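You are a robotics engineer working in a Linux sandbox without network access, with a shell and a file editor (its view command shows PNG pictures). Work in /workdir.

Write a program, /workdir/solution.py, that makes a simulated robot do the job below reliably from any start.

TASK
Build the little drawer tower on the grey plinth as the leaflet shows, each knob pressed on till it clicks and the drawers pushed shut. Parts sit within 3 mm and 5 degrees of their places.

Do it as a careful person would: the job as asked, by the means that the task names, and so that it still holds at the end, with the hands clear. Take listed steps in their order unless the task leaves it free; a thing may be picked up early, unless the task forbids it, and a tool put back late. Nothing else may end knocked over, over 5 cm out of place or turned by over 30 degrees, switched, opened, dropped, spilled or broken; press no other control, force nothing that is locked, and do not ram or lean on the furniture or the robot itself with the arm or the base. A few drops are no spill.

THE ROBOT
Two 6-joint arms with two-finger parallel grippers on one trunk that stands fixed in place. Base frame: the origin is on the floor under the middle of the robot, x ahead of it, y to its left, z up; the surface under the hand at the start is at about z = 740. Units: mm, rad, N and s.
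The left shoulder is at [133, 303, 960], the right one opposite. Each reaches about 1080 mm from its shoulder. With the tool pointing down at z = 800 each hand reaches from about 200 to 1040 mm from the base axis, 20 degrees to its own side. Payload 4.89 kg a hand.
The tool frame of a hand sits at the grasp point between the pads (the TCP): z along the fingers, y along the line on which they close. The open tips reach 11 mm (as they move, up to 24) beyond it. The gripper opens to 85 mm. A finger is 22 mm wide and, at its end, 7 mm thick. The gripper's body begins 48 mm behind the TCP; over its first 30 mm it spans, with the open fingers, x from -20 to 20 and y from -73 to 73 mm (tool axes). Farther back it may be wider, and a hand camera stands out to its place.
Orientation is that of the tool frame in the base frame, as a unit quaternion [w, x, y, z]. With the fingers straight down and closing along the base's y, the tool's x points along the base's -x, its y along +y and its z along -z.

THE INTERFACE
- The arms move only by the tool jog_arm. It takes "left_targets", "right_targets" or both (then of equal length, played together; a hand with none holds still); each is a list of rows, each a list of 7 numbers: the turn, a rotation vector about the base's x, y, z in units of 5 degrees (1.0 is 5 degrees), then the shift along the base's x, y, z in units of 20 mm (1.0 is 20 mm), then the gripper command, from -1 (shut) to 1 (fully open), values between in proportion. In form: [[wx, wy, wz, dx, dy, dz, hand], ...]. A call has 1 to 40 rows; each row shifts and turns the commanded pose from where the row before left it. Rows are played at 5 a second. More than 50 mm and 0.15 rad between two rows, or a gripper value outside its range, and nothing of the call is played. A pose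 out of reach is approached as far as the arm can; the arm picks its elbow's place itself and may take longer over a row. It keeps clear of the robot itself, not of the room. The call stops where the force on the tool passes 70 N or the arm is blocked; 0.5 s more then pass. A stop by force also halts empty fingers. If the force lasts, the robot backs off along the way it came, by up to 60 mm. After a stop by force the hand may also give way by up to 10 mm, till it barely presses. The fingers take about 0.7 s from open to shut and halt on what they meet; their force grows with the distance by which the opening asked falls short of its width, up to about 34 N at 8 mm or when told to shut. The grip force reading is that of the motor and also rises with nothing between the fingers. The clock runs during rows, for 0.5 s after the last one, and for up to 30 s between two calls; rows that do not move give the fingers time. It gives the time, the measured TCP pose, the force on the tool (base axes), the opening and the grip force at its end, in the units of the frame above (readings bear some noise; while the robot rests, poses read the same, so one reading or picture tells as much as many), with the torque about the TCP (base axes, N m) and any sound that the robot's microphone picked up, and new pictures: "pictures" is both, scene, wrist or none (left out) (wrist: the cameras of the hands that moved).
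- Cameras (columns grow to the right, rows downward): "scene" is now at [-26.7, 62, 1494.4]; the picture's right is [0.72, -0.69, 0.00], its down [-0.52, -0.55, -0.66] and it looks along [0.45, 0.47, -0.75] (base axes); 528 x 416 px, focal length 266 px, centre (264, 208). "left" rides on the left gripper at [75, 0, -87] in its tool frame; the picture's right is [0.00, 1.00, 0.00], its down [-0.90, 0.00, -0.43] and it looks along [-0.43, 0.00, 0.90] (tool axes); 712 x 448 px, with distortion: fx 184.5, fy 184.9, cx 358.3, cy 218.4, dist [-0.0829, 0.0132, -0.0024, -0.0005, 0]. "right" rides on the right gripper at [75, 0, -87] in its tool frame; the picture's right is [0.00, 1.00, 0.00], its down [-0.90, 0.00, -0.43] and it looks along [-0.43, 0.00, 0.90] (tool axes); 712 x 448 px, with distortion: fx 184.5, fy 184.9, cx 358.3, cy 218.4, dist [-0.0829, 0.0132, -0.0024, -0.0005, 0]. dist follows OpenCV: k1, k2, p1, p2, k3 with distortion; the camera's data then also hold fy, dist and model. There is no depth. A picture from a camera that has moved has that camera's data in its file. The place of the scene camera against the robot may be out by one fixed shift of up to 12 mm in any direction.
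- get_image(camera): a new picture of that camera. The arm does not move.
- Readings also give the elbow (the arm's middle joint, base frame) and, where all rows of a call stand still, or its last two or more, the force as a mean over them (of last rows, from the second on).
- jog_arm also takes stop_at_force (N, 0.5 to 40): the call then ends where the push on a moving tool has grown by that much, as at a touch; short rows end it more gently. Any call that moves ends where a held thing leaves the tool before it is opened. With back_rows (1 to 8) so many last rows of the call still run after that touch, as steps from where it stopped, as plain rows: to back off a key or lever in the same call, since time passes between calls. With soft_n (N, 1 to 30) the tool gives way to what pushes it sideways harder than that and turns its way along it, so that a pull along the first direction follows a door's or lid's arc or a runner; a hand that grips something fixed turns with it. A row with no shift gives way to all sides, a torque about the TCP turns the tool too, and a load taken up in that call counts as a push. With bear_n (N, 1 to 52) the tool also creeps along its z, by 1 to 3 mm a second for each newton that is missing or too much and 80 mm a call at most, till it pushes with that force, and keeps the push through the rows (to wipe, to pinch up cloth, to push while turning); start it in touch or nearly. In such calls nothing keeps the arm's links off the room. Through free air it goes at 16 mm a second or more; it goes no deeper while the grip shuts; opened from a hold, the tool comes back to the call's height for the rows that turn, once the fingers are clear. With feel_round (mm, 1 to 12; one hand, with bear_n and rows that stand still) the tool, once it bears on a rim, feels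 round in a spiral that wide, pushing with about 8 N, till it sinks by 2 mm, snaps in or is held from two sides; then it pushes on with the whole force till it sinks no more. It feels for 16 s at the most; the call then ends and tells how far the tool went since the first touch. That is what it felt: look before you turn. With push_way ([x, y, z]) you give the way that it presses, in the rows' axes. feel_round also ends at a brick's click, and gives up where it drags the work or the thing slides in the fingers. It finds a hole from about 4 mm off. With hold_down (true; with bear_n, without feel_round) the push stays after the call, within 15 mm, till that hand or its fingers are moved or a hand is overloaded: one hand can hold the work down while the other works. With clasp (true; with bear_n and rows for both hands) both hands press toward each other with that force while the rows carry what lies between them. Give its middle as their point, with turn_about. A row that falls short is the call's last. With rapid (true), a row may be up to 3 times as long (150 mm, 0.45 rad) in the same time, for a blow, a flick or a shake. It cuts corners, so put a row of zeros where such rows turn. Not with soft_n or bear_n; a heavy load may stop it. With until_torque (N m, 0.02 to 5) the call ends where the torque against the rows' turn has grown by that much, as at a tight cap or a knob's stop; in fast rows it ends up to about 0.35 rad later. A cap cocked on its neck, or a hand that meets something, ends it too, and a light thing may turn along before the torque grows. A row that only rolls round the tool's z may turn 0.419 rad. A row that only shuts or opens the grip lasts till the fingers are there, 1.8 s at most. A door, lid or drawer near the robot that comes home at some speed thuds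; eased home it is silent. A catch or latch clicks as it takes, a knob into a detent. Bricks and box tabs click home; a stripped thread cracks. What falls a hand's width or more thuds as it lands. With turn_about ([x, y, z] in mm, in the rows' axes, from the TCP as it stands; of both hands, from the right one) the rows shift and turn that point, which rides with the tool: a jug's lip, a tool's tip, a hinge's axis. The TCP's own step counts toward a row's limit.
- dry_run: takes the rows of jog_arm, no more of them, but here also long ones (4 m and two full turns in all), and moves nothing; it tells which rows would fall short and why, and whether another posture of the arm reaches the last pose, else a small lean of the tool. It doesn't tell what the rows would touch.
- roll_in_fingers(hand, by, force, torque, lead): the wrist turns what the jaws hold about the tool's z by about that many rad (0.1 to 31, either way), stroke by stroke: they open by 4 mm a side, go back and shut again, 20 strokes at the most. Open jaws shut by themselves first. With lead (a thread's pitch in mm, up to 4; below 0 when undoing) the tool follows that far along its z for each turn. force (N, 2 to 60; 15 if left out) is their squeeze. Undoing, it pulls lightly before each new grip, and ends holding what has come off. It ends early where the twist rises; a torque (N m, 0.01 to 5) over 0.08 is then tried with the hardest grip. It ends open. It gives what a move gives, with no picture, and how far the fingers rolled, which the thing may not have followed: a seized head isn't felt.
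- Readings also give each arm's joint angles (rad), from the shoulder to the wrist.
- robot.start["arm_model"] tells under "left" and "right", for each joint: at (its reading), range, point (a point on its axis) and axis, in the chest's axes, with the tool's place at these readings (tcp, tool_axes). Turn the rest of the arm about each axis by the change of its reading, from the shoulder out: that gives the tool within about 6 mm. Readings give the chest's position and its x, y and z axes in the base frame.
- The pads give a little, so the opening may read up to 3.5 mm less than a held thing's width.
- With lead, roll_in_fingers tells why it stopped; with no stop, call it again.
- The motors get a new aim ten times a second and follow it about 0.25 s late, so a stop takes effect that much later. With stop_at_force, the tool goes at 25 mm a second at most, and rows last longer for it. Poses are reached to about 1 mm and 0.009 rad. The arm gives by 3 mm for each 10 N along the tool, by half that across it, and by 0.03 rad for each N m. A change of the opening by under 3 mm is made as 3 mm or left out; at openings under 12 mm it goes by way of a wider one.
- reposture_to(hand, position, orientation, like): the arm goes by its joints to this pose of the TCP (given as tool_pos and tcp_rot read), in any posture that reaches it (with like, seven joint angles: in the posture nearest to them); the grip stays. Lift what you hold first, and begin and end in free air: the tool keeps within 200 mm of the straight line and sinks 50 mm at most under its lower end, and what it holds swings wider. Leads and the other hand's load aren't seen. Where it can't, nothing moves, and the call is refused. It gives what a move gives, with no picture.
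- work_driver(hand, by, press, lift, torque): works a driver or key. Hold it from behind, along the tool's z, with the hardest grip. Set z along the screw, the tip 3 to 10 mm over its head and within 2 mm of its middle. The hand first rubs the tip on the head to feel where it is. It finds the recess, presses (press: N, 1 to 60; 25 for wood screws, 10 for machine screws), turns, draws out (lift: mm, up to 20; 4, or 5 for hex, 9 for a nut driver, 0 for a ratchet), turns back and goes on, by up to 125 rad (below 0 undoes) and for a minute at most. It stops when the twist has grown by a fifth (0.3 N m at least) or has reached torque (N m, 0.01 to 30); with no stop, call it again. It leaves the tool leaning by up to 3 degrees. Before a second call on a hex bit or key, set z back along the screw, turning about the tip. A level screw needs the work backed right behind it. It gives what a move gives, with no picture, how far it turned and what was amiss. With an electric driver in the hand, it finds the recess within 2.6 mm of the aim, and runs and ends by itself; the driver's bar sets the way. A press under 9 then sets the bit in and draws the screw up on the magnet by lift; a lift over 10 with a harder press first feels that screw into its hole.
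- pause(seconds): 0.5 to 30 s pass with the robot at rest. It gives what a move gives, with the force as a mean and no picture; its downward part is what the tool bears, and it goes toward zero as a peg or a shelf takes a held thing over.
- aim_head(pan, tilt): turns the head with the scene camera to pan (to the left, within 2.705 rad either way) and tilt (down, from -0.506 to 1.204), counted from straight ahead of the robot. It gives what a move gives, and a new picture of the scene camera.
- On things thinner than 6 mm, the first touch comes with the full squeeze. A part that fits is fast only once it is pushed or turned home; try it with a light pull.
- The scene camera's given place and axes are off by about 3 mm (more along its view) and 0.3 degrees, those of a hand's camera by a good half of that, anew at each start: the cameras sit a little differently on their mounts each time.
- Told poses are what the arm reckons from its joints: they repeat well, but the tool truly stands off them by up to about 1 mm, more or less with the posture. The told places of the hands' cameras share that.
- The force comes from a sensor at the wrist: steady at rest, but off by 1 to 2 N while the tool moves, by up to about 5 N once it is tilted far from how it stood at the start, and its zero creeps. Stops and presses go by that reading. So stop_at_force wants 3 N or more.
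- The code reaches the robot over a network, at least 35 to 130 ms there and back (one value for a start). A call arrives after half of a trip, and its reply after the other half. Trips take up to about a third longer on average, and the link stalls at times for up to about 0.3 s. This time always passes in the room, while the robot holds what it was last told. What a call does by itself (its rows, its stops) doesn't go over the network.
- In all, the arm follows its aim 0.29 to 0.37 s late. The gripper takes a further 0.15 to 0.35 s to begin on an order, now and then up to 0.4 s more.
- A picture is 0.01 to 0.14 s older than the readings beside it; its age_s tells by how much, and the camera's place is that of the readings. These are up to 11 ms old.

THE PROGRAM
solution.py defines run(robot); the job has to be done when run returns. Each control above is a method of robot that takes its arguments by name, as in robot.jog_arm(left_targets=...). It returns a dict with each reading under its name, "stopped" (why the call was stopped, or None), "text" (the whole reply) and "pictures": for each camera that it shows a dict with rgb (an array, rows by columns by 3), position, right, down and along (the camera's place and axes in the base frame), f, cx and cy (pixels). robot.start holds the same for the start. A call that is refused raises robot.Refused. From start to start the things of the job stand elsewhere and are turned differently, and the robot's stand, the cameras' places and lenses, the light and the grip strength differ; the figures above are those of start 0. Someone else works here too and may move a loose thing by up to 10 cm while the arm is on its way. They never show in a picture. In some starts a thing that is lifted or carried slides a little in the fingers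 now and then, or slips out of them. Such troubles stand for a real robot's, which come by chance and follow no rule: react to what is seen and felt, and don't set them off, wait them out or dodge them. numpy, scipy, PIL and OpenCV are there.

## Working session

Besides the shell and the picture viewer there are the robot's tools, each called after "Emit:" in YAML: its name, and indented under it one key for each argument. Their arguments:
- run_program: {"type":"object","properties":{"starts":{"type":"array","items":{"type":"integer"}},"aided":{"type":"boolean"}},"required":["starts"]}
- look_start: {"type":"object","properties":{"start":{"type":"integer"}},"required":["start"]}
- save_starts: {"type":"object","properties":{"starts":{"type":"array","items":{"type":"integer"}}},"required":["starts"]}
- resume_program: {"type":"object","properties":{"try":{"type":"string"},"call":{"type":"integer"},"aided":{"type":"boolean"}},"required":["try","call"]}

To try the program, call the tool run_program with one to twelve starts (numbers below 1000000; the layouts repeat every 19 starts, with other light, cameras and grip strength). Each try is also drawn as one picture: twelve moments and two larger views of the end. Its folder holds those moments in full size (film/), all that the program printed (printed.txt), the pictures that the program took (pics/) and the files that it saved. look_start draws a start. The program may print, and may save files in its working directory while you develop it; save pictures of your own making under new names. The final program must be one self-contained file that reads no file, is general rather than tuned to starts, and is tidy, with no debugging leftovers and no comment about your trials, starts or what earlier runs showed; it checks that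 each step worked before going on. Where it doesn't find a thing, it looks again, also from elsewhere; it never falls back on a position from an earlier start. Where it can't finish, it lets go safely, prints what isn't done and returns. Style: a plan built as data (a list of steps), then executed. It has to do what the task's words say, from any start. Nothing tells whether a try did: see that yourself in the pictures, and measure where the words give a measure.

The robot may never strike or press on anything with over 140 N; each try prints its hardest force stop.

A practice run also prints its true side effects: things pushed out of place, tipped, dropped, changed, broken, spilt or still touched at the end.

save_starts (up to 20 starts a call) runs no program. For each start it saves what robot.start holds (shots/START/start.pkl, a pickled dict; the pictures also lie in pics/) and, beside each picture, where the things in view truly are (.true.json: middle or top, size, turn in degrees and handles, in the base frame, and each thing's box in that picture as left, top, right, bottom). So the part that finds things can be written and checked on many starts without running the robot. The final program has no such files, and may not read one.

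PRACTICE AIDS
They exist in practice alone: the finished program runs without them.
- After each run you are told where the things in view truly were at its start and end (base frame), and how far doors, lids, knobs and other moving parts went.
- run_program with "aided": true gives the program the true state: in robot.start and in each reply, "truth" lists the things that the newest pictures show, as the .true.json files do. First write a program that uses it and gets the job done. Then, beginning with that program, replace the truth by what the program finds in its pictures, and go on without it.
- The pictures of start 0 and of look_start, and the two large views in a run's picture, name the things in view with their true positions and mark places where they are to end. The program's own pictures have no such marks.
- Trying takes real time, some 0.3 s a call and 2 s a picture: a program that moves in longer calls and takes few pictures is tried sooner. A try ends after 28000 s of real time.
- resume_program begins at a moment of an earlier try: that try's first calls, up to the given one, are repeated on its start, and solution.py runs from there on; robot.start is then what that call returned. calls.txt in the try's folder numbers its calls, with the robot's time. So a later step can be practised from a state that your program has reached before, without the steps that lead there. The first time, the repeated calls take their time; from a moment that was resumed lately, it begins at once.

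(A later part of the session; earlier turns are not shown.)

```bash
cd /workdir; wc -l src/*.py; grep -n "" runs/038_start233/log.txt | head -150 | cut -c1-200
```

```text
    99 src/a_geo.py
   173 src/b_shapes.py
    71 src/c_robot.py
   282 src/d_vision.py
   202 src/e_finding.py
   164 src/f_room.py
   436 src/g_plan.py
   168 src/h_arm.py
   574 src/i_build.py
  2169 total
1:   found pink drawer 0.58 [446. 386. 806.] [-0.01 -1.   -0.01]
2:   found teal drawer 0.58 [531. 389. 806.] [-0.01 -1.    0.  ]
3:   found purple drawer 0.51 [358. 387. 803.] [-0.01 -1.   -0.  ]
4:   hues ('pink drawer', 'teal drawer', 'purple drawer') [-12. 170. -84.]
5:   found drawer tray 0.53 [447. 346. 747.] [0.01 0.01 1.  ]
6:   found frame tray 0.47 [450. 850. 746.] [-0.04  0.01  1.  ]
7:   found plinth 0.64 [442. 584. 750.] [-0.01  0.    1.  ]
8:   found leaflet 0.74 [777. 590. 871.] [-0.    0.01  1.  ]
9:   found pink drawer 0.7 [447. 385. 805.] [-0.   -1.   -0.01]
10:   found teal drawer 0.64 [532. 387. 804.] [-0. -1.  0.]
11:   found purple drawer 0.63 [362. 382. 805.] [-0.01 -1.   -0.  ]
12:   hues ('pink drawer', 'teal drawer', 'purple drawer') [-14. 173. -86.]
13:   found knob 1 0.58 [380. 278. 753.] [0.01 0.   1.  ]
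14:   found knob 2 0.54 [539. 249. 752.] [-0.  0.  1.]
15:   found knob 3 0.46 [473. 292. 753.] [ 0.01 -0.    1.  ]
16:   found plinth 0.68 [443. 583. 747.] [-0.01 -0.01  1.  ]
17:   found frame 1 0.76 [369. 778. 770.] [-0. -0.  1.]
18:   found frame 2 0.73 [374. 929. 770.] [-0. -0.  1.]
19:   found frame 3 0.72 [521. 774. 770.] [-0. -0.  1.]
20:   found top 0.72 [525. 925. 757.] [-0. -0.  1.]
21:   pink drawer 
22:   teal drawer 
23:   purple drawer 
24:   drawer tray 
25:   frame tray 
26:   leaflet 
27:   knob 1 
28:   knob 2 
29:   knob 3 
30:   frame 1 
31:   frame 2 
32:   frame 3 
33:   top 
34:STEP stack frame 3 0 plinth # 29
35:site (-100.6 -76.7 0.0|-0.0 -0.0 -132.0) {'sites': np.int64(318), 'least': np.float64(6.44264799520034), 'parts': [('knob 1', 3.7), ('teal drawer', 0.9), ('teal drawer', 0.8), ('purple drawer', 0.9
36:  take frame 3 left 0.05 grip (0.0 57.5 45.9|180.0 0.0 0.0) # 29
37:   sharpen frame 3 0.83 84 change (0.6 0.1 0.3|-0.0 -0.2 0.1) 
38:   width 2.9 at (-0.3 -0.1 0.4|0.2 0.1 -0.2)
39:   in hand frame 3 0.68 [0.68, 0.69, 0.67] 77 off (0.0 -0.1 0.7|-0.1 0.2 0.0) w 2.9
40:   in hand frame 3 0.60 [0.6, 0.6, 0.59] 77 off (0.1 -0.1 0.3|-0.0 0.1 0.0) w 2.9
41:   vantage -0.32 [ 55.  55.   0. -20.] # 38
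42:   in hand frame 3 0.64 [0.63, 0.64, 0.63] 77 off (-0.1 -0.1 0.1|-0.1 0.2 0.0) w 2.9
43:   tower 0.85 0.85 35 change (0.2 -0.3 -0.4|0.0 0.0 -0.3)  
44:   in hand frame 3 0.65 [0.66, 0.67, 0.65] 77 off (-0.0 -0.1 0.2|-0.0 0.0 0.0) w 2.9
45:   hover (-0.5 -0.0 9.8|-0.1 0.2 -0.2)
46:      #45 stopped in row 7 (left hand): force's li | 
47:   seated (-0.3 -0.2 0.4|-0.1 0.1 -0.1) [-0.7  0.1  1.1]
48:   tower 0.80 0.80 87 change (-0.8 -0.6 0.7|-0.1 0.1 -0.2)  
49:   check frame 3 0.82 82 (-0.1 -0.2 -0.1|-0.3 0.1 0.0)
50:   colour 0.97
51:STEP stack frame 1 1 frame 3 # 49
52:  take frame 1 left 0.02 grip (0.0 57.5 45.9|180.0 0.0 0.0) # 49
53:   sharpen frame 1 0.84 84 change (0.0 0.1 0.2|0.0 0.0 0.0) 
54:   width 2.9 at (0.3 0.4 -0.2|-0.2 -0.1 -0.0)
55:   in hand frame 1 0.68 [0.68, 0.68, 0.68] 77 off (-0.1 -0.1 0.2|-0.0 0.0 0.0) w 2.9
56:   in hand frame 1 0.58 [0.58, 0.58, 0.57] 77 off (-0.2 -0.1 0.0|-0.1 0.2 -0.0) w 2.9
57:   vantage -0.35 [-55.   0.   0. -20.] # 57
58:   in hand frame 1 0.69 [0.69, 0.7, 0.69] 77 off (-0.2 -0.0 0.1|-0.1 0.0 0.0) w 2.9
59:   tower 0.77 0.77 75 change (0.0 0.5 -0.3|0.1 -0.1 -0.1)  
60:   in hand frame 1 0.70 [0.7, 0.72, 0.7] 77 off (-0.1 -0.0 0.1|-0.1 0.0 0.1) w 2.9
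61:   hover (-0.7 -0.1 9.5|0.2 -0.3 -0.1)
62:      #64 stopped in row 7 (left hand): force's li | 
63:   seated (0.3 0.0 -0.1|-0.1 0.2 -0.2) [-0.4  0.2  1.2]
64:   tower 0.69 0.68 26 change (-0.1 -0.2 -0.0|0.1 -0.0 -0.7)  
65:   check frame 1 0.73 82 (0.1 -0.2 0.1|-0.5 0.3 0.7)
66:   colour 0.99
67:STEP stack frame 2 2 frame 1 # 67
68:  take frame 2 left 0.01 grip (50.2 0.4 45.9|127.3 127.3 0.0) # 67
69:   sharpen frame 2 0.78 94 change (-0.2 -0.2 0.1|0.0 -0.2 0.0) 
70:   width 2.9 at (-0.1 0.8 0.1|0.2 0.2 0.3)
71:   in hand frame 2 0.69 [0.7, 0.7, 0.7] 86 off (-0.0 -0.2 -0.1|-0.0 0.0 0.1) w 2.9
72:   in hand frame 2 0.61 [0.61, 0.62, 0.61] 86 off (-0.0 -0.0 -0.1|0.1 0.0 0.1) w 2.9
73:   vantage -0.4 [-55. -55.   0.   0.] # 75
74:   in hand frame 2 0.70 [0.69, 0.7, 0.69] 86 off (-0.0 -0.1 0.1|-0.0 -0.0 0.1) w 2.9
75:   tower 0.72 0.72 75 change (0.1 -0.4 0.1|-0.1 0.0 0.5)  
76:   in hand frame 2 0.71 [0.71, 0.71, 0.7] 86 off (-0.0 -0.2 0.2|-0.0 -0.0 0.1) w 2.9
77:   hover (0.0 0.1 9.6|-0.2 -0.4 0.1)
78:      #83 stopped in row 7 (left hand): force's li | 
79:   seated (-0.0 0.0 0.4|-0.1 0.1 0.1) [-0.2 -0.1  0.7]
80:   tower 0.58 0.58 37 change (-0.9 1.7 0.0|-0.1 -0.0 0.0)  
81:   check frame 2 0.71 94 (0.6 -1.9 0.5|0.0 -0.2 0.1)
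82:   colour 0.95
83:STEP stack top 3 frame 2 # 86
84:  take top left 0.05 grip (0.0 -59.6 39.2|180.0 0.0 0.0) # 86
85:   sharpen top 0.82 73 change (0.8 -0.1 -0.3|0.2 -0.4 0.2) 
86:   width 2.9 at (-0.1 0.1 -0.1|0.0 0.2 0.0)
87:   in hand top 0.72 [0.72, 0.72, 0.72] 68 off (-0.0 -0.1 0.2|0.0 0.1 0.1) w 2.9
88:   in hand top 0.68 [0.68, 0.68, 0.68] 68 off (-0.1 -0.0 -0.1|-0.0 0.1 0.0) w 2.9
89:   vantage -0.33 [  55. -110.    0.    0.] # 94
90:   in hand top 0.57 [0.57, 0.59, 0.57] 68 off (-0.1 -0.0 -0.7|-0.0 0.0 0.0) w 2.9
91:   tower 0.66 0.67 87 change (0.7 -1.3 0.1|0.2 -0.0 -0.0)  
92:   in hand top 0.64 [0.64, 0.65, 0.63] 68 off (-0.1 0.0 -0.7|-0.0 -0.0 -0.0) w 2.9
93:   hover (0.1 0.0 10.2|0.1 -0.1 0.0)
94:      #101 stopped in row 8 (left hand): force's li | 
95:   seated (-0.1 -0.0 -1.2|0.2 0.1 0.0) [-0.5 -0.2  1. ]
96:   tower 0.84 0.84 18 change (-0.2 0.6 -0.3|0.0 0.0 0.4)  
97:   check top 0.79 74 (0.0 -0.5 -0.7|0.2 -0.5 -0.1)
98:   colour 0.99
99:STEP slide in teal drawer 1 top # 104
100:  take teal drawer left 1.41 grip (46.9 23.1 48.7|-105.4 105.4 36.3) # 104
101:   sharpen teal drawer 0.69 53 change (-0.4 0.2 -1.1|-0.0 0.4 -0.1) 
102:   width 2.9 at (0.2 0.1 0.2|0.0 -0.0 -0.1)
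103:   in hand teal drawer 0.66 [0.66, 0.66, 0.66] 40 off (-0.0 0.1 0.5|-0.1 0.0 -0.0) w 2.9
104:   in hand teal drawer 0.68 [0.68, 0.68, 0.68] 40 off (-0.0 0.3 0.5|-0.1 0.0 -0.0) w 2.9
105:   vantage -0.39 [-110.   55.   90.   20.] # 112
106:   in hand teal drawer 0.68 [0.69, 0.7, 0.69] 40 off (0.0 0.3 0.4|-0.2 -0.0 -0.0) w 2.9
107:   tower 0.60 0.60 176 change (1.0 0.7 0.2|0.1 -0.3 -0.3)  
108:   in hand teal drawer 0.57 [0.61, 0.67, 0.6] 40 off (0.1 -0.2 0.5|-0.2 -0.1 0.0) w 2.9
109:   ready (0.4 10.4 -0.0|0.2 -0.2 0.1)
110:   in hand teal drawer 0.62 [0.61, 0.64, 0.62] 40 off (0.1 0.3 0.3|-0.2 -0.1 0.0) w 2.9
111:   tower 0.56 0.57 23 change (-0.3 1.1 0.1|-0.2 0.3 -0.9)  
112:   in 0.7 (0.1 -53.3 1.8|0.1 -0.1 0.1) [-0.3  0.4 -1.8]
113:   in hand teal drawer 0.64 [0.65, 0.67, 0.65] 35 off (0.1 0.1 0.5|-0.0 -0.0 0.1) w 2.9
114:   tower 0.57 0.58 68 change (-0.2 0.8 0.1|-0.1 0.3 0.0)  
115:   tower 0.63 0.64 92 change (-1.7 -0.6 -0.2|0.2 0.1 -0.3)  
116:   check teal drawer 0.70 40 (1.5 1.5 -0.2|0.1 0.4 0.2)
117:   colour 0.96
118:STEP push shut teal drawer 1 teal drawer # 125
119:   pushed 0.5 [ 0.4 -3.  -0.6]
120:   vantage -0.55 [110.  55.   0.   0.] # 128
121:   tower 0.60 0.59 134 change (-0.3 2.9 0.2|-0.0 -0.1 0.7)  
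122:   check teal drawer 0.73 25 (-0.6 -1.6 -0.2|0.2 0.2 -0.3)
123:STEP slide in pink drawer 0 top # 130
124:  take pink drawer left 1.12 grip (46.9 25.9 42.3|-110.4 110.4 29.6) # 130
125:   sharpen pink drawer 0.62 56 change (0.3 0.5 -1.4|-0.2 0.3 0.3) 
126:   width 2.9 at (-0.4 0.2 -0.2|-0.1 -0.0 -0.0)
127:   in hand pink drawer 0.57 [0.57, 0.57, 0.57] 47 off (-0.0 0.0 0.2|0.1 0.0 0.0) w 2.9
128:   in hand pink drawer 0.57 [0.56, 0.56, 0.56] 47 off (0.0 0.1 0.2|0.1 -0.0 0.0) w 2.9
129:   vantage -0.54 [-110.   55.   45.   20.] # 139
130:   in hand pink drawer 0.60 [0.6, 0.6, 0.6] 47 off (-0.0 -0.1 0.0|0.0 -0.0 -0.0) w 2.9
131:   tower 0.59 0.59 135 change (1.7 -0.0 0.1|-0.2 -0.1 -0.4)  
132:   in hand pink drawer 0.60 [0.61, 0.62, 0.61] 47 off (0.1 -0.2 0.0|0.1 -0.0 0.0) w 2.9
133:   ready (0.3 9.8 -0.1|0.1 0.0 -0.1)
134:   in hand pink drawer 0.64 [0.65, 0.65, 0.66] 47 off (0.0 -0.3 -0.0|0.0 -0.0 0.0) w 2.9
135:   tower 0.48 0.55 12 change (-0.5 0.8 0.0|-0.0 0.1 -1.4) (1.9 -0.5 -0.3|-0.0 0.1 -4.3) 
136:   in 0.2 (-0.1 -54.1 1.5|-0.1 0.0 -0.1) [ 0.5  0.  -1.3]
137:   in hand pink drawer 0.64 [0.65, 0.67, 0.65] 41 off (0.1 -0.0 -0.1|0.2 -0.0 0.0) w 2.9
138:   tower 0.70 0.69 25 change (-0.5 -0.9 0.2|-0.0 0.1 0.2)  
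139:   tower 0.61 0.60 71 change (0.2 -0.5 0.5|0.1 -0.1 -0.1)  
140:   check pink drawer 0.74 45 (0.6 1.9 -0.9|0.8 -0.0 0.0)
141:   colour 0.99
142:STEP push shut pink drawer 0 pink drawer # 152
143:      #154 stopped in row 18 (left hand): force's l | 
144:   pushed 3.1 [ 0.6  0.6 -1.5]
145:   vantage -0.54 [110.  55.  45.   0.] # 155
146:   tower 0.64 0.64 145 change (-1.2 3.4 -1.0|0.1 0.1 1.0)  
147:   check pink drawer 0.66 26 (-0.9 0.0 0.0|-0.0 0.1 -0.1)
148:STEP slide in purple drawer 2 top # 157
149:  take purple drawer left 1.13 grip (46.9 25.9 42.3|-110.4 110.4 29.6) # 157
150:   sharpen purple drawer 0.60 56 change (-0.1 0.8 -1.6|0.1 0.1 0.3) 
```

```bash
cd /workdir; cat src/g_plan.py
```

```text
# ---------------------------------------------------------------- grips and strokes

Grips = namedtuple('Grips', 'poses costs opening width')       # tool poses in a part's axes
Way = namedtuple('Way', 'cost side grips grip origin goal')    # with the part's pose as it is taken and as it is left
Step = namedtuple('Step', 'action part level needs')           # needs: the part that must be in the tower before

SIDES, OTHER = ('left', 'right'), {'left': 'right', 'right': 'left'}
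BACK, LIFT = shift([-70 * Z, -35 * Z, 0 * Z]), shift(70 * Z)
PAD, PINCH, STRADDLE = 11.0, 24.0, 36.0               # half a finger's width; openings around a wall and a knob
SHUT, PROUD = -55.7, 54.0                             # y of a shut drawer's front; how far it stands out when let go
TILTS = (0, 15, -15, 30, -30, 40, -40, 50, -50, 58, -58)


def clear_grips(shape, poses, costs, opening, width):
    balls = np.vstack(hand_balls(opening))
    gaps = Obstacles(walls_of(shape)).gaps(carry(np.array(poses)[:, None] @ BACK, balls[:, :3]), balls[:, 3])
    clear = gaps.min((1, 2)) > -0.5
    return Grips(np.array(poses)[clear], np.array(costs)[clear], opening, width)


def reaching(rim, down, along, tilt, flip, depth, width=0.0):
    """The tool with its fingertips this deep beyond a point on a rim, tilted along the rim."""
    cos, sin, _ = heading(tilt)
    tips = aim(along * sin + down * cos, flip * along, rim + (depth - PAD * abs(sin)) * down)
    return tips @ shift(-fingertip(width) * Z)


def rim_grips(shape, offsets, depths, tilts=TILTS, walls=slice(4)):
    """Pinches on the walls of an open box. One that is both shallow and tilted lets the box sag."""
    poses, costs = [], []
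    for wall in (w for w in walls_of(shape)[walls] if w.half[2] > 2):
        along = Y if wall.half[0] < 2 else X
        for offset, depth, tilt, flip in itertools.product(offsets, depths, tilts, (-1, 1)):
            poses.append(reaching(wall.pose[:3, 3] + offset * along + wall.half[2] * Z, -Z, along, tilt, flip, depth))
            sag = (tilt / 45) ** 2 * (24 / depths[0]) ** 3 + (offset / 35) ** 2
            costs.append(0.3 * sag + 1 - depth / depths[0])
    return clear_grips(shape, poses, costs, PINCH, 2 * walls_of(shape)[0].half[0])


def spanning(shape, spots, down, along, depth, opening, width):
    """Grips across the whole thickness of a part, or of a rib on it, at some spots."""
    choices = list(itertools.product(np.array(spots), TILTS[:7], (-1, 1)))
    poses = [reaching(spot, down, along, tilt, flip, depth, width) for spot, tilt, flip in choices]
    return clear_grips(shape, poses, [0.4 * (tilt / 45) ** 2 for _, tilt, _ in choices], opening, width)


def pointings(choices, opening, width):
    """The tool at an angle to the z axis, the foremost corner of its fingertips at a place: (angle, place, cost)."""
    poses, costs = [], []
    for (angle, place, cost), flip in itertools.product(choices, (1, -1)):
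        T = turn(Y, -angle) @ aim(-Z, flip * X)
        poses.append(shift(place - carry(T, np.array([[-flip * PAD * (angle > 0), 0, fingertip(width)]]))[0]) @ T)
        costs.append(cost + 1.0 * (flip < 0 < width))
    return Grips(np.array(poses), np.array(costs), opening, width)


def placed(grips, frames):
    """The same grips in each of the frames."""
    poses = (frames[:, None] @ grips.poses).reshape(-1, 4, 4)
    return grips._replace(poses=poses, costs=np.tile(grips.costs, len(frames)))


GRIPS = {                                             # those with which a part can be built in
    FRAME: rim_grips(FRAME, (0, -25, 25), (24,)),
    TOP: rim_grips(TOP, (0, -30, 30), (11.5,)),
    DRAWER: rim_grips(DRAWER, (-18,), (25, 18), (30, 38, 45), slice(2)),
    KNOB: pointings([(45, (0, 0, 2.5), 0), (30, (-2.7, 0, 2.5), 0.3), (60, (2.7, 0, 2.5), 0.3), (60, (-2, 0, 2.5), 1)],
                    STRADDLE, 21.0),
}
SPARE_GRIPS = {                                       # others, with which it can be moved or turned over
    FRAME: [spanning(FRAME, grid([51.7 * s], (0, -20, 20), [22.8]), -s * X, Y, 24, 66.0, 45.7) for s in (-1, 1)],
    TOP: [spanning(TOP, grid((0, -20, 20), (-57.2, 57.2), [0]), Z, X, 9.5, PINCH, 2.5),
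          spanning(TOP, [(-63.9, 0, 18.5)], X, Y, 22, 44.0, 16.0)],
    DRAWER: [spanning(DRAWER, grid((-39, 39), [0], [20.4]), Y, X, 24, 58.0, DRAWER_HEIGHT),
             *(spanning(DRAWER, [(47.8 * s, 9, 20.4)], -s * X, Y, 24, 58.0, DRAWER_HEIGHT) for s in (-1, 1)),
             rim_grips(DRAWER, (0, -20, 20), (17,)),
             placed(pointings([(45, (-1.5, 0, 1.2), 2), (70, (3.5, 0, 1.2), 2)], PINCH, 5.6),
                    aim(-Y, np.array([Z, -Z]), (0, 0, 20.4)))],
    KNOB: [placed(GRIPS[KNOB], shift([16.5 * Z]) @ turn(X, 180)), spanning(KNOB, [12.5 * Z], X, Z, 6, STRADDLE, 21.0)],
}
PUSHES = pointings([(45, (0, 0, 0), 0), (30, (0, 0, 0), 0.1), (55, (0, 0, 0), 0.1)], STRADDLE, STRADDLE)
POKES = pointings([(45, (0, 0, 16), 0), (30, (0, 0, 16), 0.1), (55, (0, 0, 16), 0.1)], 0, 0)
HOLDS = pointings([(tilt, (-x, 0, 13), (tilt / 55) ** 2 + x / 50) for tilt in (0, 20, 40, 55) for x in (0, 20)], 0, 0)
STROKES = {                                           # a part's way to its seat, in the seat's axes
    FRAME: shift([30 * Z, 0 * Z]),
    TOP: shift([30 * Z, 0 * Z]),
    DRAWER: shift([(0, -distance, 1.8) for distance in (DRAWER_LENGTH + 18, 92, PROUD)]),
    KNOB: shift([30 * Z, 15 * Z, 0 * Z]),
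}
PLAY = {                                              # mm and degrees: how far off a part is sought, and may be
    FRAME: (((1, 1, 2.5), (2, 2, 1)), (3, 2.5)),
    TOP: (((1, 1, 2.5), (2, 2, 1)), (3, 2.5)),
    DRAWER: (((1, 5, 2), (3, 1, 1)), (15, 8)),
    KNOB: ((1.5, 1), (4, 5)),
}


def seat(shape, level):
    """Where a part belongs, in the tower's axes."""
    floor = PLINTH_HEIGHT + STOREY * level
    if shape is KNOB:
        return aim(-Y, -Z, (0, SHUT, floor + FLOOR + DRAWER_HEIGHT / 2))
    return shift((0, SHUT, floor + FLOOR) if shape is DRAWER else (0, 0, floor))


def alike(name, T):
    """All the poses that are the same as T for this thing."""
    return T @ turn(Z, np.arange(0, 360, kind_of(name).period or 22.5))


def fitting(side, frames, stroke, grips, obstacles, after=np.eye(4)):
    """The cost of each grip in each of the frames, along the stroke and back out."""
    tools = frames[:, None, None] @ stroke @ grips.poses[:, None]
    return strain(side, np.concatenate([after @ tools, tools[:, :, -1:] @ BACK[::-1]], 2), grips.opening, obstacles)


def some(grips, which):
    return grips._replace(poses=grips.poses[which], costs=grips.costs[which])


def downward(choice, rest):
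    """Of (side, grips) pairs, those grips that point downward when the part rests like this."""
    return [(side, some(grips, (rest @ grips.poses)[:, 2, 2] < -0.2)) for side, grips in choice]


# ---------------------------------------------------------------- what is known of the desk

TRAYS = ['frame tray', 'drawer tray']


def on_desk(T):
    return aim(Z, T[:3, 0], (*T[:2, 3], DESK_HEIGHT))


class World:
    """The poses of the loose things, and the tower with the parts that are built into it."""

    def __init__(self):
        self.forget()

    def forget(self):
        self.loose, self.built, self.tower, self.parked = {}, {}, np.eye(4), {}
        self.clicked = False                          # whether a click was heard since a knob last came to its stud
        self.bounds = [block((-600, 2000), (-1500, 1800), (0, DESK_HEIGHT)), rod(-60, 0, (700, 1650), 130)]

    def copy(self):
        other = World()
        other.__dict__.update(self.__dict__, loose=dict(self.loose), built=dict(self.built))
        return other

    def things(self, without=()):
        poses = {**self.loose, **{name: self.tower @ T for name, T in self.built.items()}}
        return [(shape_of(name), T) for name, T in poses.items() if name not in without]

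    def solids(self, without=()):
        solids = [s for shape, T in self.things(without) for s in moved(walls_of(shape), T)]
        if 'leaflet' in self.loose:
            board = LEAFLET.solids[0]
            solids += moved([board._replace(half=board.half + 6), block((-215, 215), (50, 105), (0, 265))],
                            self.loose['leaflet'])
        return solids + self.bounds

    def obstacles(self, side, without=(), other=None, more=()):
        """What one arm must keep clear of; other: the other arm as solids, if it is not parked."""
        other = other or arm_solids(OTHER[side], self.parked[OTHER[side]], FULL_OPENING)
        return Obstacles([*self.solids(without), *other, *more])

    def middle(self, names):
        return np.mean([centre_of(shape_of(name), self.loose[name]) for name in names], 0)

    def footprint(self, names):
        return np.vstack([carry(self.loose[name], shape_of(name).corners) for name in names])

    def fence(self):
        """Bounds the room a little beyond the things on the sides away from the robot; picks parking places."""
        trays, spread = self.footprint(TRAYS), self.footprint(TRAYS + ['leaflet'])
        for quarter in range(4):
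            T = turn(Z, bearing(self.loose['frame tray'][:3, 0]) + 90 * quarter)
            edge, bases = (spread @ T[:3, 0]).max(), max(MOUNT * MIRROR[side] @ T[:3, 0] for side in SIDES)
            wall = max((trays @ T[:3, 0]).max() + 190, edge + 20, bases + 340)
            if edge > bases:
                self.bounds = self.bounds + moved([block((edge + 15, 3000), (-3000, 3000), (0, DESK_HEIGHT + 115)),
                                                   block((wall, 3000), (-3000, 3000), (0, 3000))], T)
        for side in SIDES:
            out = heading(np.arange(70, -30, -10)) * MIRROR[side]
            T = aim(-Z + 0 * out, -out, MOUNT * MIRROR[side] + 400 * out + 180 * Z)
            costs = strain(side, T[:, None], FULL_OPENING, Obstacles(self.solids())) + 0.02 * np.arange(len(T))
            self.parked[side] = joints_for(side, T[costs.argmin()])

    def floor_under(self, points):
        """The height of the desk or tray under each point."""
        heights = np.full(points.shape[:-1], DESK_HEIGHT)
        for name in set(TRAYS) & set(self.loose):
            local = carry(inverse(self.loose[name]), points)
            heights[np.all(np.abs(local[..., :2]) < shape_of(name).half[:2], -1)] += TRAY_FLOOR
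        return heights

    def settled(self, name, T):
        """The pose put level on the desk or a tray, if it is nearly so."""
        shape = shape_of(name)
        up = np.round(T[2, :3]) @ T[:3, :3].T
        level = pose(Rotation.from_rotvec(np.cross(up, Z)).as_matrix(), centre_of(shape, T))
        level = level @ shift(-centre_of(shape, T)) @ T
        corners = carry(level, shape.corners)
        floors = self.floor_under(corners)
        sink = floors[0] - corners[:, 2].min()
        return shift(sink * Z) @ level if up[2] > 0.998 and np.ptp(floors) == 0 and abs(sink) < 3.5 else T

    def free_for(self, name, poses, gap):
        """At which of the poses a part stands on the desk between the known things, this far from them."""
        points = carry(poses, skin(shape_of(name)))
        within = Delaunay(self.footprint(TRAYS + ['leaflet'])[:, :2]).find_simplex(points[..., :2]) >= 0
        points[..., 2] = np.maximum(points[..., 2], points[..., 2].min(-1, keepdims=True) + gap + 1)
        return within.all(-1) & (Obstacles(self.solids([name])).gaps(points).min(-1) > gap)

    def free_lane(self, site, gap):
        """Whether the plinth can be slid from where it is to the site, whichever way round."""
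        return self.free_for('plinth', between(self.nearest_end(site), site, 12, 7)[2:], gap).all()

    def nearest_end(self, site):
        ends = alike('plinth', self.tower)
        return ends[apart(ends, site)[1].argmin()]

    def perches(self, name, T, views):
        """Poses at which a part that fell from this pose may have come to lie on the tower."""
        sort, summit = kind_of(name), carry(self.tower, self.stack().corners)[:, 2].max()
        floor = summit - (2 * TOP.hollow.half[2] if sort.shape is KNOB else PEG / 2)
        lowered = shift((floor - carry(T, sort.shape.corners)[:, 2].min()) * Z) @ T
        seen = likely_places(sort.shape, lies_of(sort, 2), sort.likeness, views, self.tower[:3, 3], 65, 24, (), floor)
        return [lowered, *seen[:20]]

    def build(self, name, level):
        self.loose.pop(name, None)
        self.built[name] = seat(shape_of(name), level)

    def adopt(self, step):
        """Counts a loose part as built in if it is found in its place, a drawer if it lies well inside its bay."""
        name, shape = step.part, shape_of(step.part)
        goals, now = alike(name, seat(shape, step.level)), inverse(self.tower) @ self.loose[name]
        mm, degrees = apart(goals, now)
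        if shape is DRAWER:
            mm = np.linalg.norm(carry(inverse(goals) @ now, DRAWER_LENGTH * Y[None])[:, 0] * (1, 0.06, 1), axis=1)
        near = {FRAME: (2.5 * (step.level > 0), 2.5), TOP: (2.5, 2.5), DRAWER: (5.5, 12), KNOB: (5, 25)}[shape]
        if np.any((mm < near[0]) & (degrees < near[1])):
            self.build(name, step.level)
            self.built[name][1, 3] = now[1, 3] if shape is DRAWER else self.built[name][1, 3]

    def stack(self, without=()):
        return Stack([(shape_of(name), T) for name, T in self.built.items() if name not in without])

    def picks(self, name, side, grips):
        """For each grip, the cost of taking up a loose part with it, and the pose of the part to go by."""
        origins = alike(name, self.loose[name])
        costs = fitting(side, origins, np.eye(4)[None], grips, self.obstacles(side, [name]), LIFT)
        return costs.min(0) + grips.costs, origins[costs.argmin(0)]

    def placings(self, name, side, grips, goals, stroke):
        """The grips with which a part can go along the stroke to one of the goals, with their costs and goals."""
        points = carry(goals[:, None] @ stroke, skin(shape_of(name)))
        loose = [s for shape, T in self.things([name, *self.built, *TRAYS]) for s in moved(walls_of(shape), T)]
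        gaps = Obstacles(loose).gaps(points).min((1, 2))
        clear = (gaps > 3) & (Obstacles(self.solids([name, *self.built])).gaps(points).min((1, 2)) > -2)
        costs = np.full((len(goals), len(grips.poses)), np.inf)
        if clear.any() and costs.size:
            costs[clear] = fitting(side, goals[clear], stroke, grips, self.obstacles(side, [name]))
            costs[clear] += 6 * np.exp(-gaps[clear, None] / 6)
        good = np.isfinite(costs.min(0))
        return some(grips._replace(costs=grips.costs + costs.min(0)), good), goals[costs.argmin(0)[good]]

    def ways(self, name, goals, stroke, choice=None):
        """Ways to bring a part along the stroke to one of the goals, best first; choice: (side, grips) pairs."""
        ways = []
        for side, grips in choice or [(side, GRIPS[shape_of(name)]) for side in SIDES]:
            grips, ends = self.placings(name, side, grips, goals, stroke)
            if len(ends):
                costs, origins = self.picks(name, side, grips) if name in self.loose else (grips.costs, ends)
                ways += [Way(cost, side, grips, *rest) for cost, *rest in zip(costs, grips.poses, origins, ends)]
        return sorted((way for way in ways if way.cost < np.inf), key=first)

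    def homing(self, step, site):
        """The goals and the stroke of a step. The first frame, once seated, slides the plinth to the site."""
        shape = shape_of(step.part)
        if shape is FRAME and step.level == 0:
            slide = between(self.nearest_end(site), site, 20, 12) @ seat(FRAME, 0)
            return slide[:1], np.vstack([STROKES[FRAME], inverse(slide[0]) @ slide])
        goals = alike(step.part, self.tower @ seat(shape, step.level))
        return goals[goals[:, 2, 0] < -0.3] if shape is KNOB else goals, STROKES[shape]

    def nudge(self, side, frame, distance, grips, without=(), other=None):
        """The best way for an empty hand to come along the frame's z: its cost, and its last pose in the frame."""
        rolls = turn(Z, np.arange(0, 360, 22.5))
        stroke = shift(np.linspace(distance * Z, 0, 2 + int(distance / 16)))
        costs = grips.costs + fitting(side, frame @ rolls, stroke, grips, self.obstacles(side, without, other))
        roll, grip = np.unravel_index(costs.argmin(), costs.shape)
        return costs[roll, grip], rolls[roll] @ grips.poses[grip]

    def standing_out(self, name):
        """How far from its bay a hand has to begin in order to push a drawer."""
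        return max(SHUT - self.built[name][1, 3], PROUD) + 15

    def push(self, side, step):
        return self.nudge(side, self.tower @ seat(KNOB, step.level), self.standing_out(step.part), PUSHES,
                          [step.part, *(name for name in self.built if shape_of(name) is KNOB)])

    def hold(self, side, tool):
        """How the other hand best holds the tower down while this one presses a knob on, ending at this pose."""
        q = joints_for(side, shift(np.outer([0, -60], self.tower[:3, 1])) @ tool)
        presser = [s for each in q if np.isfinite(each).all() for s in arm_solids(side, each, STRADDLE)]
        return self.nudge(OTHER[side], self.tower @ seat(TOP, 3), 30, HOLDS, other=presser)

    def poke(self, side, step):
        """How a hand best presses on the head of a knob, counting the hold that goes with it."""
        frame = self.tower @ seat(KNOB, step.level)
        cost, tool = self.nudge(side, frame, 30, POKES, [step.part])
        return cost + self.hold(side, frame @ tool)[0], tool

    def with_hold(self, ways):
        """The best of the ways to press a knob on, counting the hold that goes with each."""
        best = [way for side in SIDES for way in [w for w in ways if w.side == side][:2]]
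        best = [way._replace(cost=way.cost + self.hold(way.side, way.goal @ way.grip)[0]) for way in best]
        return sorted((way for way in best if way.cost < np.inf), key=first)

    def free_places(self, name, rest, near):
        """Poses around a place at which a part can rest, out of the lane in front of the tower."""
        spots = near * (1, 1, 0) + grid(range(-480, 481, 40), range(-480, 481, 40), [0])
        spots[:, 2] = self.floor_under(spots)
        spots = spots[Obstacles(self.solids([name])).gaps(spots + 25 * Z) > 15]
        poses = (shift(spots)[:, None] @ turn(Z, np.arange(0, 360, 20.0)) @ rest).reshape(-1, 4, 4)
        crowded = self.copy()
        crowded.bounds = self.bounds + moved([block((-110, 110), (-330, 0), (0, 200))], self.tower)
        return poses[crowded.free_for(name, poses, 25.0 if shape_of(name) is KNOB else 12.0)]

    def stopover(self, name, choice=None, onward=()):
        """A way to set a part down in a free place, from where one of the onward (side, grips) can take it; or None."""
        sort, near = kind_of(name), self.tower[:3, 3]
        choice = choice or [(side, some(grips, np.isfinite(self.picks(name, side, grips)[0])))
                            for grips in (GRIPS[sort.shape], *SPARE_GRIPS[sort.shape]) for side in SIDES]
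        for rest in sort.rests:
            usable = downward(choice, rest)
            if not any(len(grips.poses) for _, grips in usable):
                continue
            poses = self.free_places(name, rest, near)
            costs = np.full(len(poses), np.inf if onward else 0.0)
            for side, grips in downward(onward, rest):
                grips = some(grips, np.argsort(grips.costs)[:6])
                if len(grips.poses) and len(poses):
                    picks = fitting(side, poses, np.eye(4)[None], grips, self.obstacles(side, [name]), LIFT)
                    costs = np.minimum(costs, (picks + grips.costs).min(1))
            costs += np.linalg.norm(poses[:, :3, 3] - near, axis=1) / 400
            ways = []
            for k in np.argsort(costs)[:min(np.isfinite(costs).sum(), 300)]:
                stroke = inverse(poses[k]) @ shift([40 * Z, 0 * Z]) @ poses[k]
                found = self.ways(name, alike(name, poses[k]), stroke, usable)
                ways += [way._replace(cost=way.cost + costs[k]) for way in found[:1]]
                if len(ways) == 10:
                    break
            if ways:
                return min(ways, key=first)
        return None


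# ---------------------------------------------------------------- the plan

FRAMES, KNOBS = ([f'{name} {n}' for n in (1, 2, 3)] for name in ('frame', 'knob'))
DRAWERS = ['pink drawer', 'teal drawer', 'purple drawer']     # from the bottom up, as the leaflet shows them
PARTS = [*FRAMES, 'top', *DRAWERS, *KNOBS]
USUAL_COST = {'stack': 0.1, 'slide in': 0.6, 'push shut': 0.4, 'press on': 3.4}     # even with plenty of room


def make_plan(world):
    """The job as a list of steps in the leaflet's order. Of like parts, one that is in no other's way goes last."""
    def in_turn(names):
        def cost(order):
            rest, total = world.copy(), 0
            for name in order:
                total += min(5, *(rest.picks(name, side, GRIPS[shape_of(name)])[0].min() for side in SIDES))
                del rest.loose[name]
            return total
        return min(itertools.permutations(names), key=cost)

    storeys, drawers = ['plinth', *in_turn(FRAMES), 'top'], [(name, DRAWERS.index(name)) for name in in_turn(DRAWERS)]
    plan = [Step('stack', name, level, storeys[level]) for level, name in enumerate(storeys[1:])]
    for name, level in drawers:
        plan += [Step('slide in', name, level, 'top'), Step('push shut', name, level, name)]
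    plan += [Step('press on', name, level, DRAWERS[level]) for level, name in enumerate(KNOBS)]
    return plan + [Step('push shut', name, level, name) for name, level in drawers]


def choose_site(world, plan):
    """The pose for the tower at which all steps go best, as near as may be to where the plinth lies."""
    stages, stage = [], world.copy()
    for step in dict.fromkeys(plan):
        grips, choice, base = GRIPS[shape_of(step.part)], [], np.inf
        for side in SIDES if step.part in stage.loose else ():
            costs = stage.picks(step.part, side, grips)[0]
            choice.append((side, some(grips, np.argsort(costs)[:min(np.isfinite(costs).sum(), 24)])))
            base = min(base, costs.min())
        stages.append((step, stage.copy(), choice, base))
        stage.build(step.part, step.level)

    def cost_of(site, step, stage, choice, base):
        stage, grips = stage.copy(), GRIPS[shape_of(step.part)]
        stage.tower = stage.tower if step is plan[0] else site
        if step.action == 'push shut':
            return min(stage.push(side, step)[0] for side in SIDES)
        if step is plan[0] and not stage.free_lane(site, 3.5):
            return np.inf
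        goals, stroke = stage.homing(step, site)
        if base == np.inf:
            placings = (stage.placings(step.part, side, grips, goals, stroke)[0] for side in SIDES)
            return min(each.costs.min(initial=np.inf) for each in placings)
        ways = stage.ways(step.part, goals, stroke, choice)
        ways = stage.with_hold(ways) if step.action == 'press on' else ways
        return ways[0].cost - base if ways else np.inf

    offsets = np.array(list(itertools.product(*[np.arange(-240, 241, 40)] * 2, [0])))
    sites = (shift(offsets)[:, None] @ world.tower @ turn(Z, np.arange(0, 360, 12.0))).reshape(-1, 4, 4)
    mm, degrees = apart(sites, world.tower)
    degrees = np.minimum(degrees, 180 - degrees)
    moving = mm / 100 + degrees / 60 + 0.3 * (mm + degrees > 1) + 1.5 * ((mm > 45) | (degrees > 27))
    free = world.free_for('plinth', sites, 5.0) | (moving < 0.01)
    best, least = world.tower, np.inf
    for site, total in sorted(zip(sites[free], moving[free]), key=lambda pair: pair[1]):
        costs = []
        for entry in stages:
            if total + sum(costs) >= least or sum(costs) == np.inf:
                stages.insert(0, stages.pop(int(np.argmax(costs or [0]))))
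                break
            costs.append(max(cost_of(site, *entry) - USUAL_COST[entry[0].action], 0))
        if len(costs) == len(stages) and total + sum(costs) < least:
            best, least = site, total + sum(costs)
    DBG.update(sites=free.sum(), least=least, parts=[(e[0].part, round(float(cost_of(best, *e)), 1)) for e in stages])  #DBG
    return best
DBG = {}  #DBG
```

```bash
cd /workdir; grep -n "" runs/038_start233/log.txt | sed -n '35p;150,260p' | cut -c1-420
```

```text
35:site (-100.6 -76.7 0.0|-0.0 -0.0 -132.0) {'sites': np.int64(318), 'least': np.float64(6.44264799520034), 'parts': [('knob 1', 3.7), ('teal drawer', 0.9), ('teal drawer', 0.8), ('purple drawer', 0.9), ('frame 3', 0.0), ('frame 1', 0.0), ('frame 2', 0.0), ('top', 0.0), ('pink drawer', 0.9), ('pink drawer', 0.9), ('purple drawer', 0.5), ('knob 2', 3.8), ('knob 3', 3.4)]}
150:   sharpen purple drawer 0.60 56 change (-0.1 0.8 -1.6|0.1 0.1 0.3) 
151:   width 2.9 at (-0.3 -0.4 -0.1|-0.3 0.1 -0.0)
152:   in hand purple drawer 0.56 [0.56, 0.58, 0.56] 47 off (0.0 -0.2 0.3|0.0 -0.0 0.0) w 2.9
153:   in hand purple drawer 0.64 [0.64, 0.63, 0.63] 47 off (0.0 -0.5 0.2|0.0 0.0 0.0) w 2.9
154:   vantage -0.6 [-55. 110.  90.   0.] # 166
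155:   in hand purple drawer 0.62 [0.62, 0.63, 0.62] 47 off (-0.0 -0.3 -0.2|0.0 -0.0 -0.0) w 2.9
156:   tower 0.57 0.57 165 change (2.0 -1.3 0.3|-0.1 -0.1 -0.7)  
157:   in hand purple drawer 0.57 [0.61, 0.62, 0.61] 47 off (0.0 -0.1 -0.1|0.2 -0.0 0.0) w 2.9
158:   ready (1.1 9.7 -0.3|-0.2 -0.4 0.1)
159:   in hand purple drawer 0.66 [0.66, 0.68, 0.66] 47 off (0.0 -0.4 -0.1|0.1 -0.0 0.0) w 2.9
160:   tower 0.67 0.67 29 change (0.8 0.8 -0.4|-0.1 0.1 -0.9)  
161:   in 0.6 (0.6 -53.7 1.3|-0.2 -0.4 0.1) [ 0.2 -0.1 -1.4]
162:   in hand purple drawer 0.60 [0.61, 0.62, 0.62] 41 off (0.0 -0.2 0.0|0.2 -0.0 0.0) w 2.9
163:   tower 0.57 0.57 85 change (1.3 1.8 -0.9|-0.1 -0.0 -0.7)  
164:   tower 0.60 0.58 99 change (-0.7 0.2 -0.7|-0.0 -0.1 0.8)  
165:   check purple drawer 0.75 46 (0.3 -1.3 1.4|1.3 0.1 0.1)
166:   colour 0.99
167:STEP push shut purple drawer 2 purple drawer # 179
168:      #181 stopped in row 18 (left hand): force's l | 
169:   pushed 3.8 [ 0.2 -1.8 -1.4]
170:   vantage -0.72 [  0. 110.  90.   0.] # 182
171:   tower 0.59 0.58 203 change (-0.4 -1.8 1.5|-0.2 0.0 -0.2)  
172:   check purple drawer 0.65 25 (0.6 0.1 0.3|-0.4 -0.0 0.1)
173:STEP press on knob 1 0 pink drawer # 184
174:  take knob 1 right 4.34 grip (-9.4 0.0 27.5|166.3 0.0 68.9) # 185
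175:   sharpen knob 1 0.58 7 change (0.0 0.9 -0.9|-0.0 0.3 -0.0) 
176:   width 20.9 at (0.1 -0.1 0.8|0.1 -0.2 0.1)
177:   in hand knob 1 0.64 [0.64, 0.64, 0.64] 4 off (0.3 -0.0 0.0|-0.0 -0.0 0.0) w 20.9
178:   in hand knob 1 0.94 [0.94, 0.94, 0.94] 4 off (0.2 -0.0 0.0|-0.0 -0.0 0.0) w 20.9
179:   vantage -0.59 [-55.   0.  45.   0.] # 195
180:   in hand knob 1 0.80 [0.8, 0.79, 0.8] 4 off (0.2 -0.0 0.0|-0.0 -0.0 0.0) w 20.9
181:   tower 0.61 0.61 108 change (-1.3 0.9 1.0|0.2 0.0 0.3)  
182:      #201 stopped in row 9 (left hand): force's li | 
183:   hold (-0.8 0.4 1.2|-0.1 -0.2 0.0) [-5.5 -2.9 34.1]
184:   in hand knob 1 0.72 [0.54, 0.72, 0.71] 4 off (0.1 -0.0 0.0|-0.0 -0.0 0.0) w 20.9
185:   tower 0.62 0.62 40 change (0.2 -0.9 0.3|-0.0 0.2 -0.0)  
186:   check pink drawer 0.80 6 (-0.0 -0.1 -0.0|-0.0 0.1 -0.0)
187:   ready (0.4 0.4 10.9|-0.1 0.2 0.0)
188:      #207 stopped in row 14 (right hand): force's  | heard: snap
189:   pressed (0.4 0.6 -0.5|-0.3 -0.2 -0.0) [ 0.7 -1.8  1. ] True
190:   tower 0.56 0.56 88 change (0.5 1.4 -0.7|-0.1 0.0 -0.3)  
191:   check knob 1 0.33 7 (-0.3 0.1 0.1|0.0 -0.1 0.0)
192:   colour 0.93
193:   vantage -0.58 [0. 0. 0. 0.] # 212
194:   tower 0.61 0.61 89 change (0.3 0.3 0.4|-0.0 -0.0 -0.3)  
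195:   check knob 1 0.41 7 (1.1 1.4 -0.1|-0.1 0.3 0.0)
196:   colour 0.94
197:STEP press on knob 2 1 teal drawer # 214
198:  take knob 2 right 4.49 grip (-9.4 0.0 27.5|166.3 0.0 68.9) # 215
199:   sharpen knob 2 0.61 7 change (-0.3 -0.3 0.3|-0.1 0.3 0.0) 
200:   width 20.9 at (1.1 0.3 -1.1|0.2 0.2 0.2)
201:   SLID 0.33 0.75 (1.2 -0.0 1.0|0.0 0.0 0.0)
202:   in hand knob 2 0.75 [0.75, 0.75, 0.75] 4 off (0.0 0.0 0.0|-0.0 0.0 0.0) w 20.9
203:   in hand knob 2 0.81 [0.81, 0.81, 0.81] 4 off (0.0 0.0 0.0|0.0 -0.0 0.0) w 20.9
204:   vantage -0.59 [-55.   0.  45.   0.] # 223
205:   in hand knob 2 0.72 [0.73, 0.72, 0.73] 4 off (0.0 0.0 0.0|0.0 -0.0 0.0) w 20.9
206:   tower 0.15 0.18 153 change (-1.9 0.9 -1.1|0.3 0.0 0.1)  
207:SETBACK 225 the tower is not where it was
208:   in hand knob 2 0.85 [0.85, 0.85, 0.86] 4 off (-0.0 -0.0 -0.0|-0.0 -0.0 -0.0) w 20.9
209:   in hand knob 2 0.84 [0.84, 0.84, 0.85] 4 off (0.0 0.0 -0.0|0.0 -0.0 0.0) w 20.9
210:   in hand knob 2 0.86 [0.86, 0.86, 0.87] 4 off (0.0 0.0 0.0|0.0 -0.0 0.0) w 20.9
211:   find tower 0.17 0.47 (1.5 19.3 -1.2|-1.1 -2.0 1.7) (-8.6 83.6 -0.3|0.3 0.0 4.1)
212:  stopover ('right', np.float64(3.3), '(366.2 394.1 744.0|0.0 0.0 110.0)')
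213:   in hand knob 2 0.95 [0.95, 0.95, 0.95] 4 off (0.1 0.0 0.0|0.0 -0.0 0.0) w 20.9
214:      #235 stopped in row 12 (right hand): force's  | 
215:  stopover ('left', np.float64(3.6), '(526.2 754.1 744.0|-0.0 -0.0 -100.0)')
216:  take knob 2 left 3.57 grip (-19.7 0.0 28.1|163.1 0.0 76.1) # 239
217:   sharpen knob 2 0.53 7 change (-0.8 -0.1 -0.0|-0.0 0.0 0.0) 
218:   width 19.3 at (-0.1 -0.3 0.1|-0.1 -0.0 0.1)
219:   in hand knob 2 0.57 [0.59, 0.57, 0.6] 5 off (-0.6 -0.0 -0.2|-0.0 0.0 -0.0) w 19.3
220:   in hand knob 2 0.48 [0.49, 0.49, 0.49] 5 off (-0.3 -0.0 -0.1|-0.0 0.0 -0.0) w 19.3
221:   in hand knob 2 0.66 [0.66, 0.66, 0.66] 5 off (-0.3 0.0 -0.1|0.0 0.0 0.0) w 19.3
222:      #251 stopped in row 12 (left hand): force's l | 
223:  stopover ('left', np.float64(3.6), '(526.2 754.1 744.0|-0.0 -0.0 -100.0)')
224:  take knob 2 left 3.57 grip (-19.7 0.0 28.1|163.1 0.0 76.1) # 253
225:   sharpen knob 2 0.69 7 change (0.1 0.5 0.0|-0.0 0.0 -0.0) 
226:   width 19.3 at (0.2 0.5 0.6|0.1 -0.1 0.0)
227:   in hand knob 2 0.59 [0.59, 0.59, 0.6] 5 off (-0.2 0.0 -0.0|0.0 -0.0 0.0) w 19.3
228:   in hand knob 2 0.66 [0.66, 0.66, 0.67] 5 off (-0.0 0.0 -0.0|0.0 -0.0 0.0) w 19.3
229:   in hand knob 2 0.67 [0.67, 0.67, 0.67] 5 off (-0.1 0.0 -0.0|-0.0 -0.0 0.0) w 19.3
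230:      #265 stopped in row 12 (left hand): force's l | 
231:  stopover ('left', np.float64(3.6), '(526.2 754.1 744.0|-0.0 -0.0 -100.0)')
232:  take knob 2 left 3.57 grip (-19.7 0.0 28.1|163.1 0.0 76.1) # 267
233:   sharpen knob 2 0.68 7 change (0.4 0.5 0.0|-0.0 0.0 -0.0) 
234:   width 19.3 at (0.5 -0.1 -0.1|-0.1 0.4 -0.1)
235:   in hand knob 2 0.53 [0.53, 0.53, 0.55] 5 off (-0.1 0.0 -0.0|0.0 -0.0 0.0) w 19.3
236:   in hand knob 2 0.63 [0.63, 0.63, 0.64] 5 off (-0.1 0.0 -0.0|0.0 0.0 0.0) w 19.3
237:   in hand knob 2 0.65 [0.65, 0.65, 0.65] 5 off (-0.2 0.0 -0.0|0.0 0.0 0.0) w 19.3
238:      #279 stopped in row 12 (left hand): force's l | 
239:SETBACK 281 there is no way to bring the knob 2 to the tower
240:   find tower 0.51 0.51 (1.2 -0.4 -0.0|0.2 -0.1 0.0) (1.1 -0.4 -0.0|0.2 -0.0 -0.0)
241:   found knob 2 0.63 [526. 755. 752.] [-0.04 -0.02  1.  ]
242:  refound knob 2 (526.2 755.5 744.4|1.2 2.4 -100.6) 
243:  stopover ('left', np.float64(3.5), '(527.3 753.6 744.0|-0.0 -0.0 -100.0)')
244:  take knob 2 left 3.45 grip (-19.7 0.0 28.1|163.1 0.0 76.1) # 293
245:   sharpen knob 2 0.73 7 change (0.8 0.4 -0.3|0.9 -2.1 -0.0) 
246:   width 19.3 at (-0.2 -0.4 -0.3|-0.0 0.1 0.3)
247:   in hand knob 2 0.55 [0.55, 0.55, 0.57] 5 off (-0.2 -0.0 -0.1|-0.0 -0.0 -0.0) w 19.3
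248:   in hand knob 2 0.64 [0.64, 0.64, 0.64] 5 off (0.0 -0.0 0.0|-0.0 -0.0 -0.0) w 19.3
249:   in hand knob 2 0.65 [0.65, 0.64, 0.65] 5 off (-0.0 0.0 -0.0|0.0 -0.0 0.0) w 19.3
250:      #305 stopped in row 12 (left hand): force's l | 
251:  stopover ('left', np.float64(3.6), '(527.3 753.6 744.0|-0.0 -0.0 -100.0)')
252:  take knob 2 left 3.58 grip (-19.7 0.0 28.1|163.1 0.0 76.1) # 307
253:   sharpen knob 2 0.73 7 change (0.1 0.5 -0.0|-0.0 0.0 -0.0) 
254:   width 19.3 at (0.7 0.2 -0.4|-0.0 0.2 -0.1)
255:   in hand knob 2 0.54 [0.54, 0.54, 0.56] 5 off (-0.1 0.0 -0.0|0.0 -0.0 0.0) w 19.3
256:   in hand knob 2 0.65 [0.65, 0.65, 0.65] 5 off (0.2 0.0 0.0|0.0 -0.0 0.0) w 19.3
257:   in hand knob 2 0.65 [0.65, 0.65, 0.65] 5 off (0.1 0.0 0.0|0.0 -0.0 0.0) w 19.3
258:      #319 stopped in row 12 (left hand): force's l | 
259:  stopover ('left', np.float64(3.6), '(527.3 753.6 744.0|-0.0 -0.0 -100.0)')
260:  take knob 2 left 3.58 grip (-19.7 0.0 28.1|163.1 0.0 76.1) # 321
```

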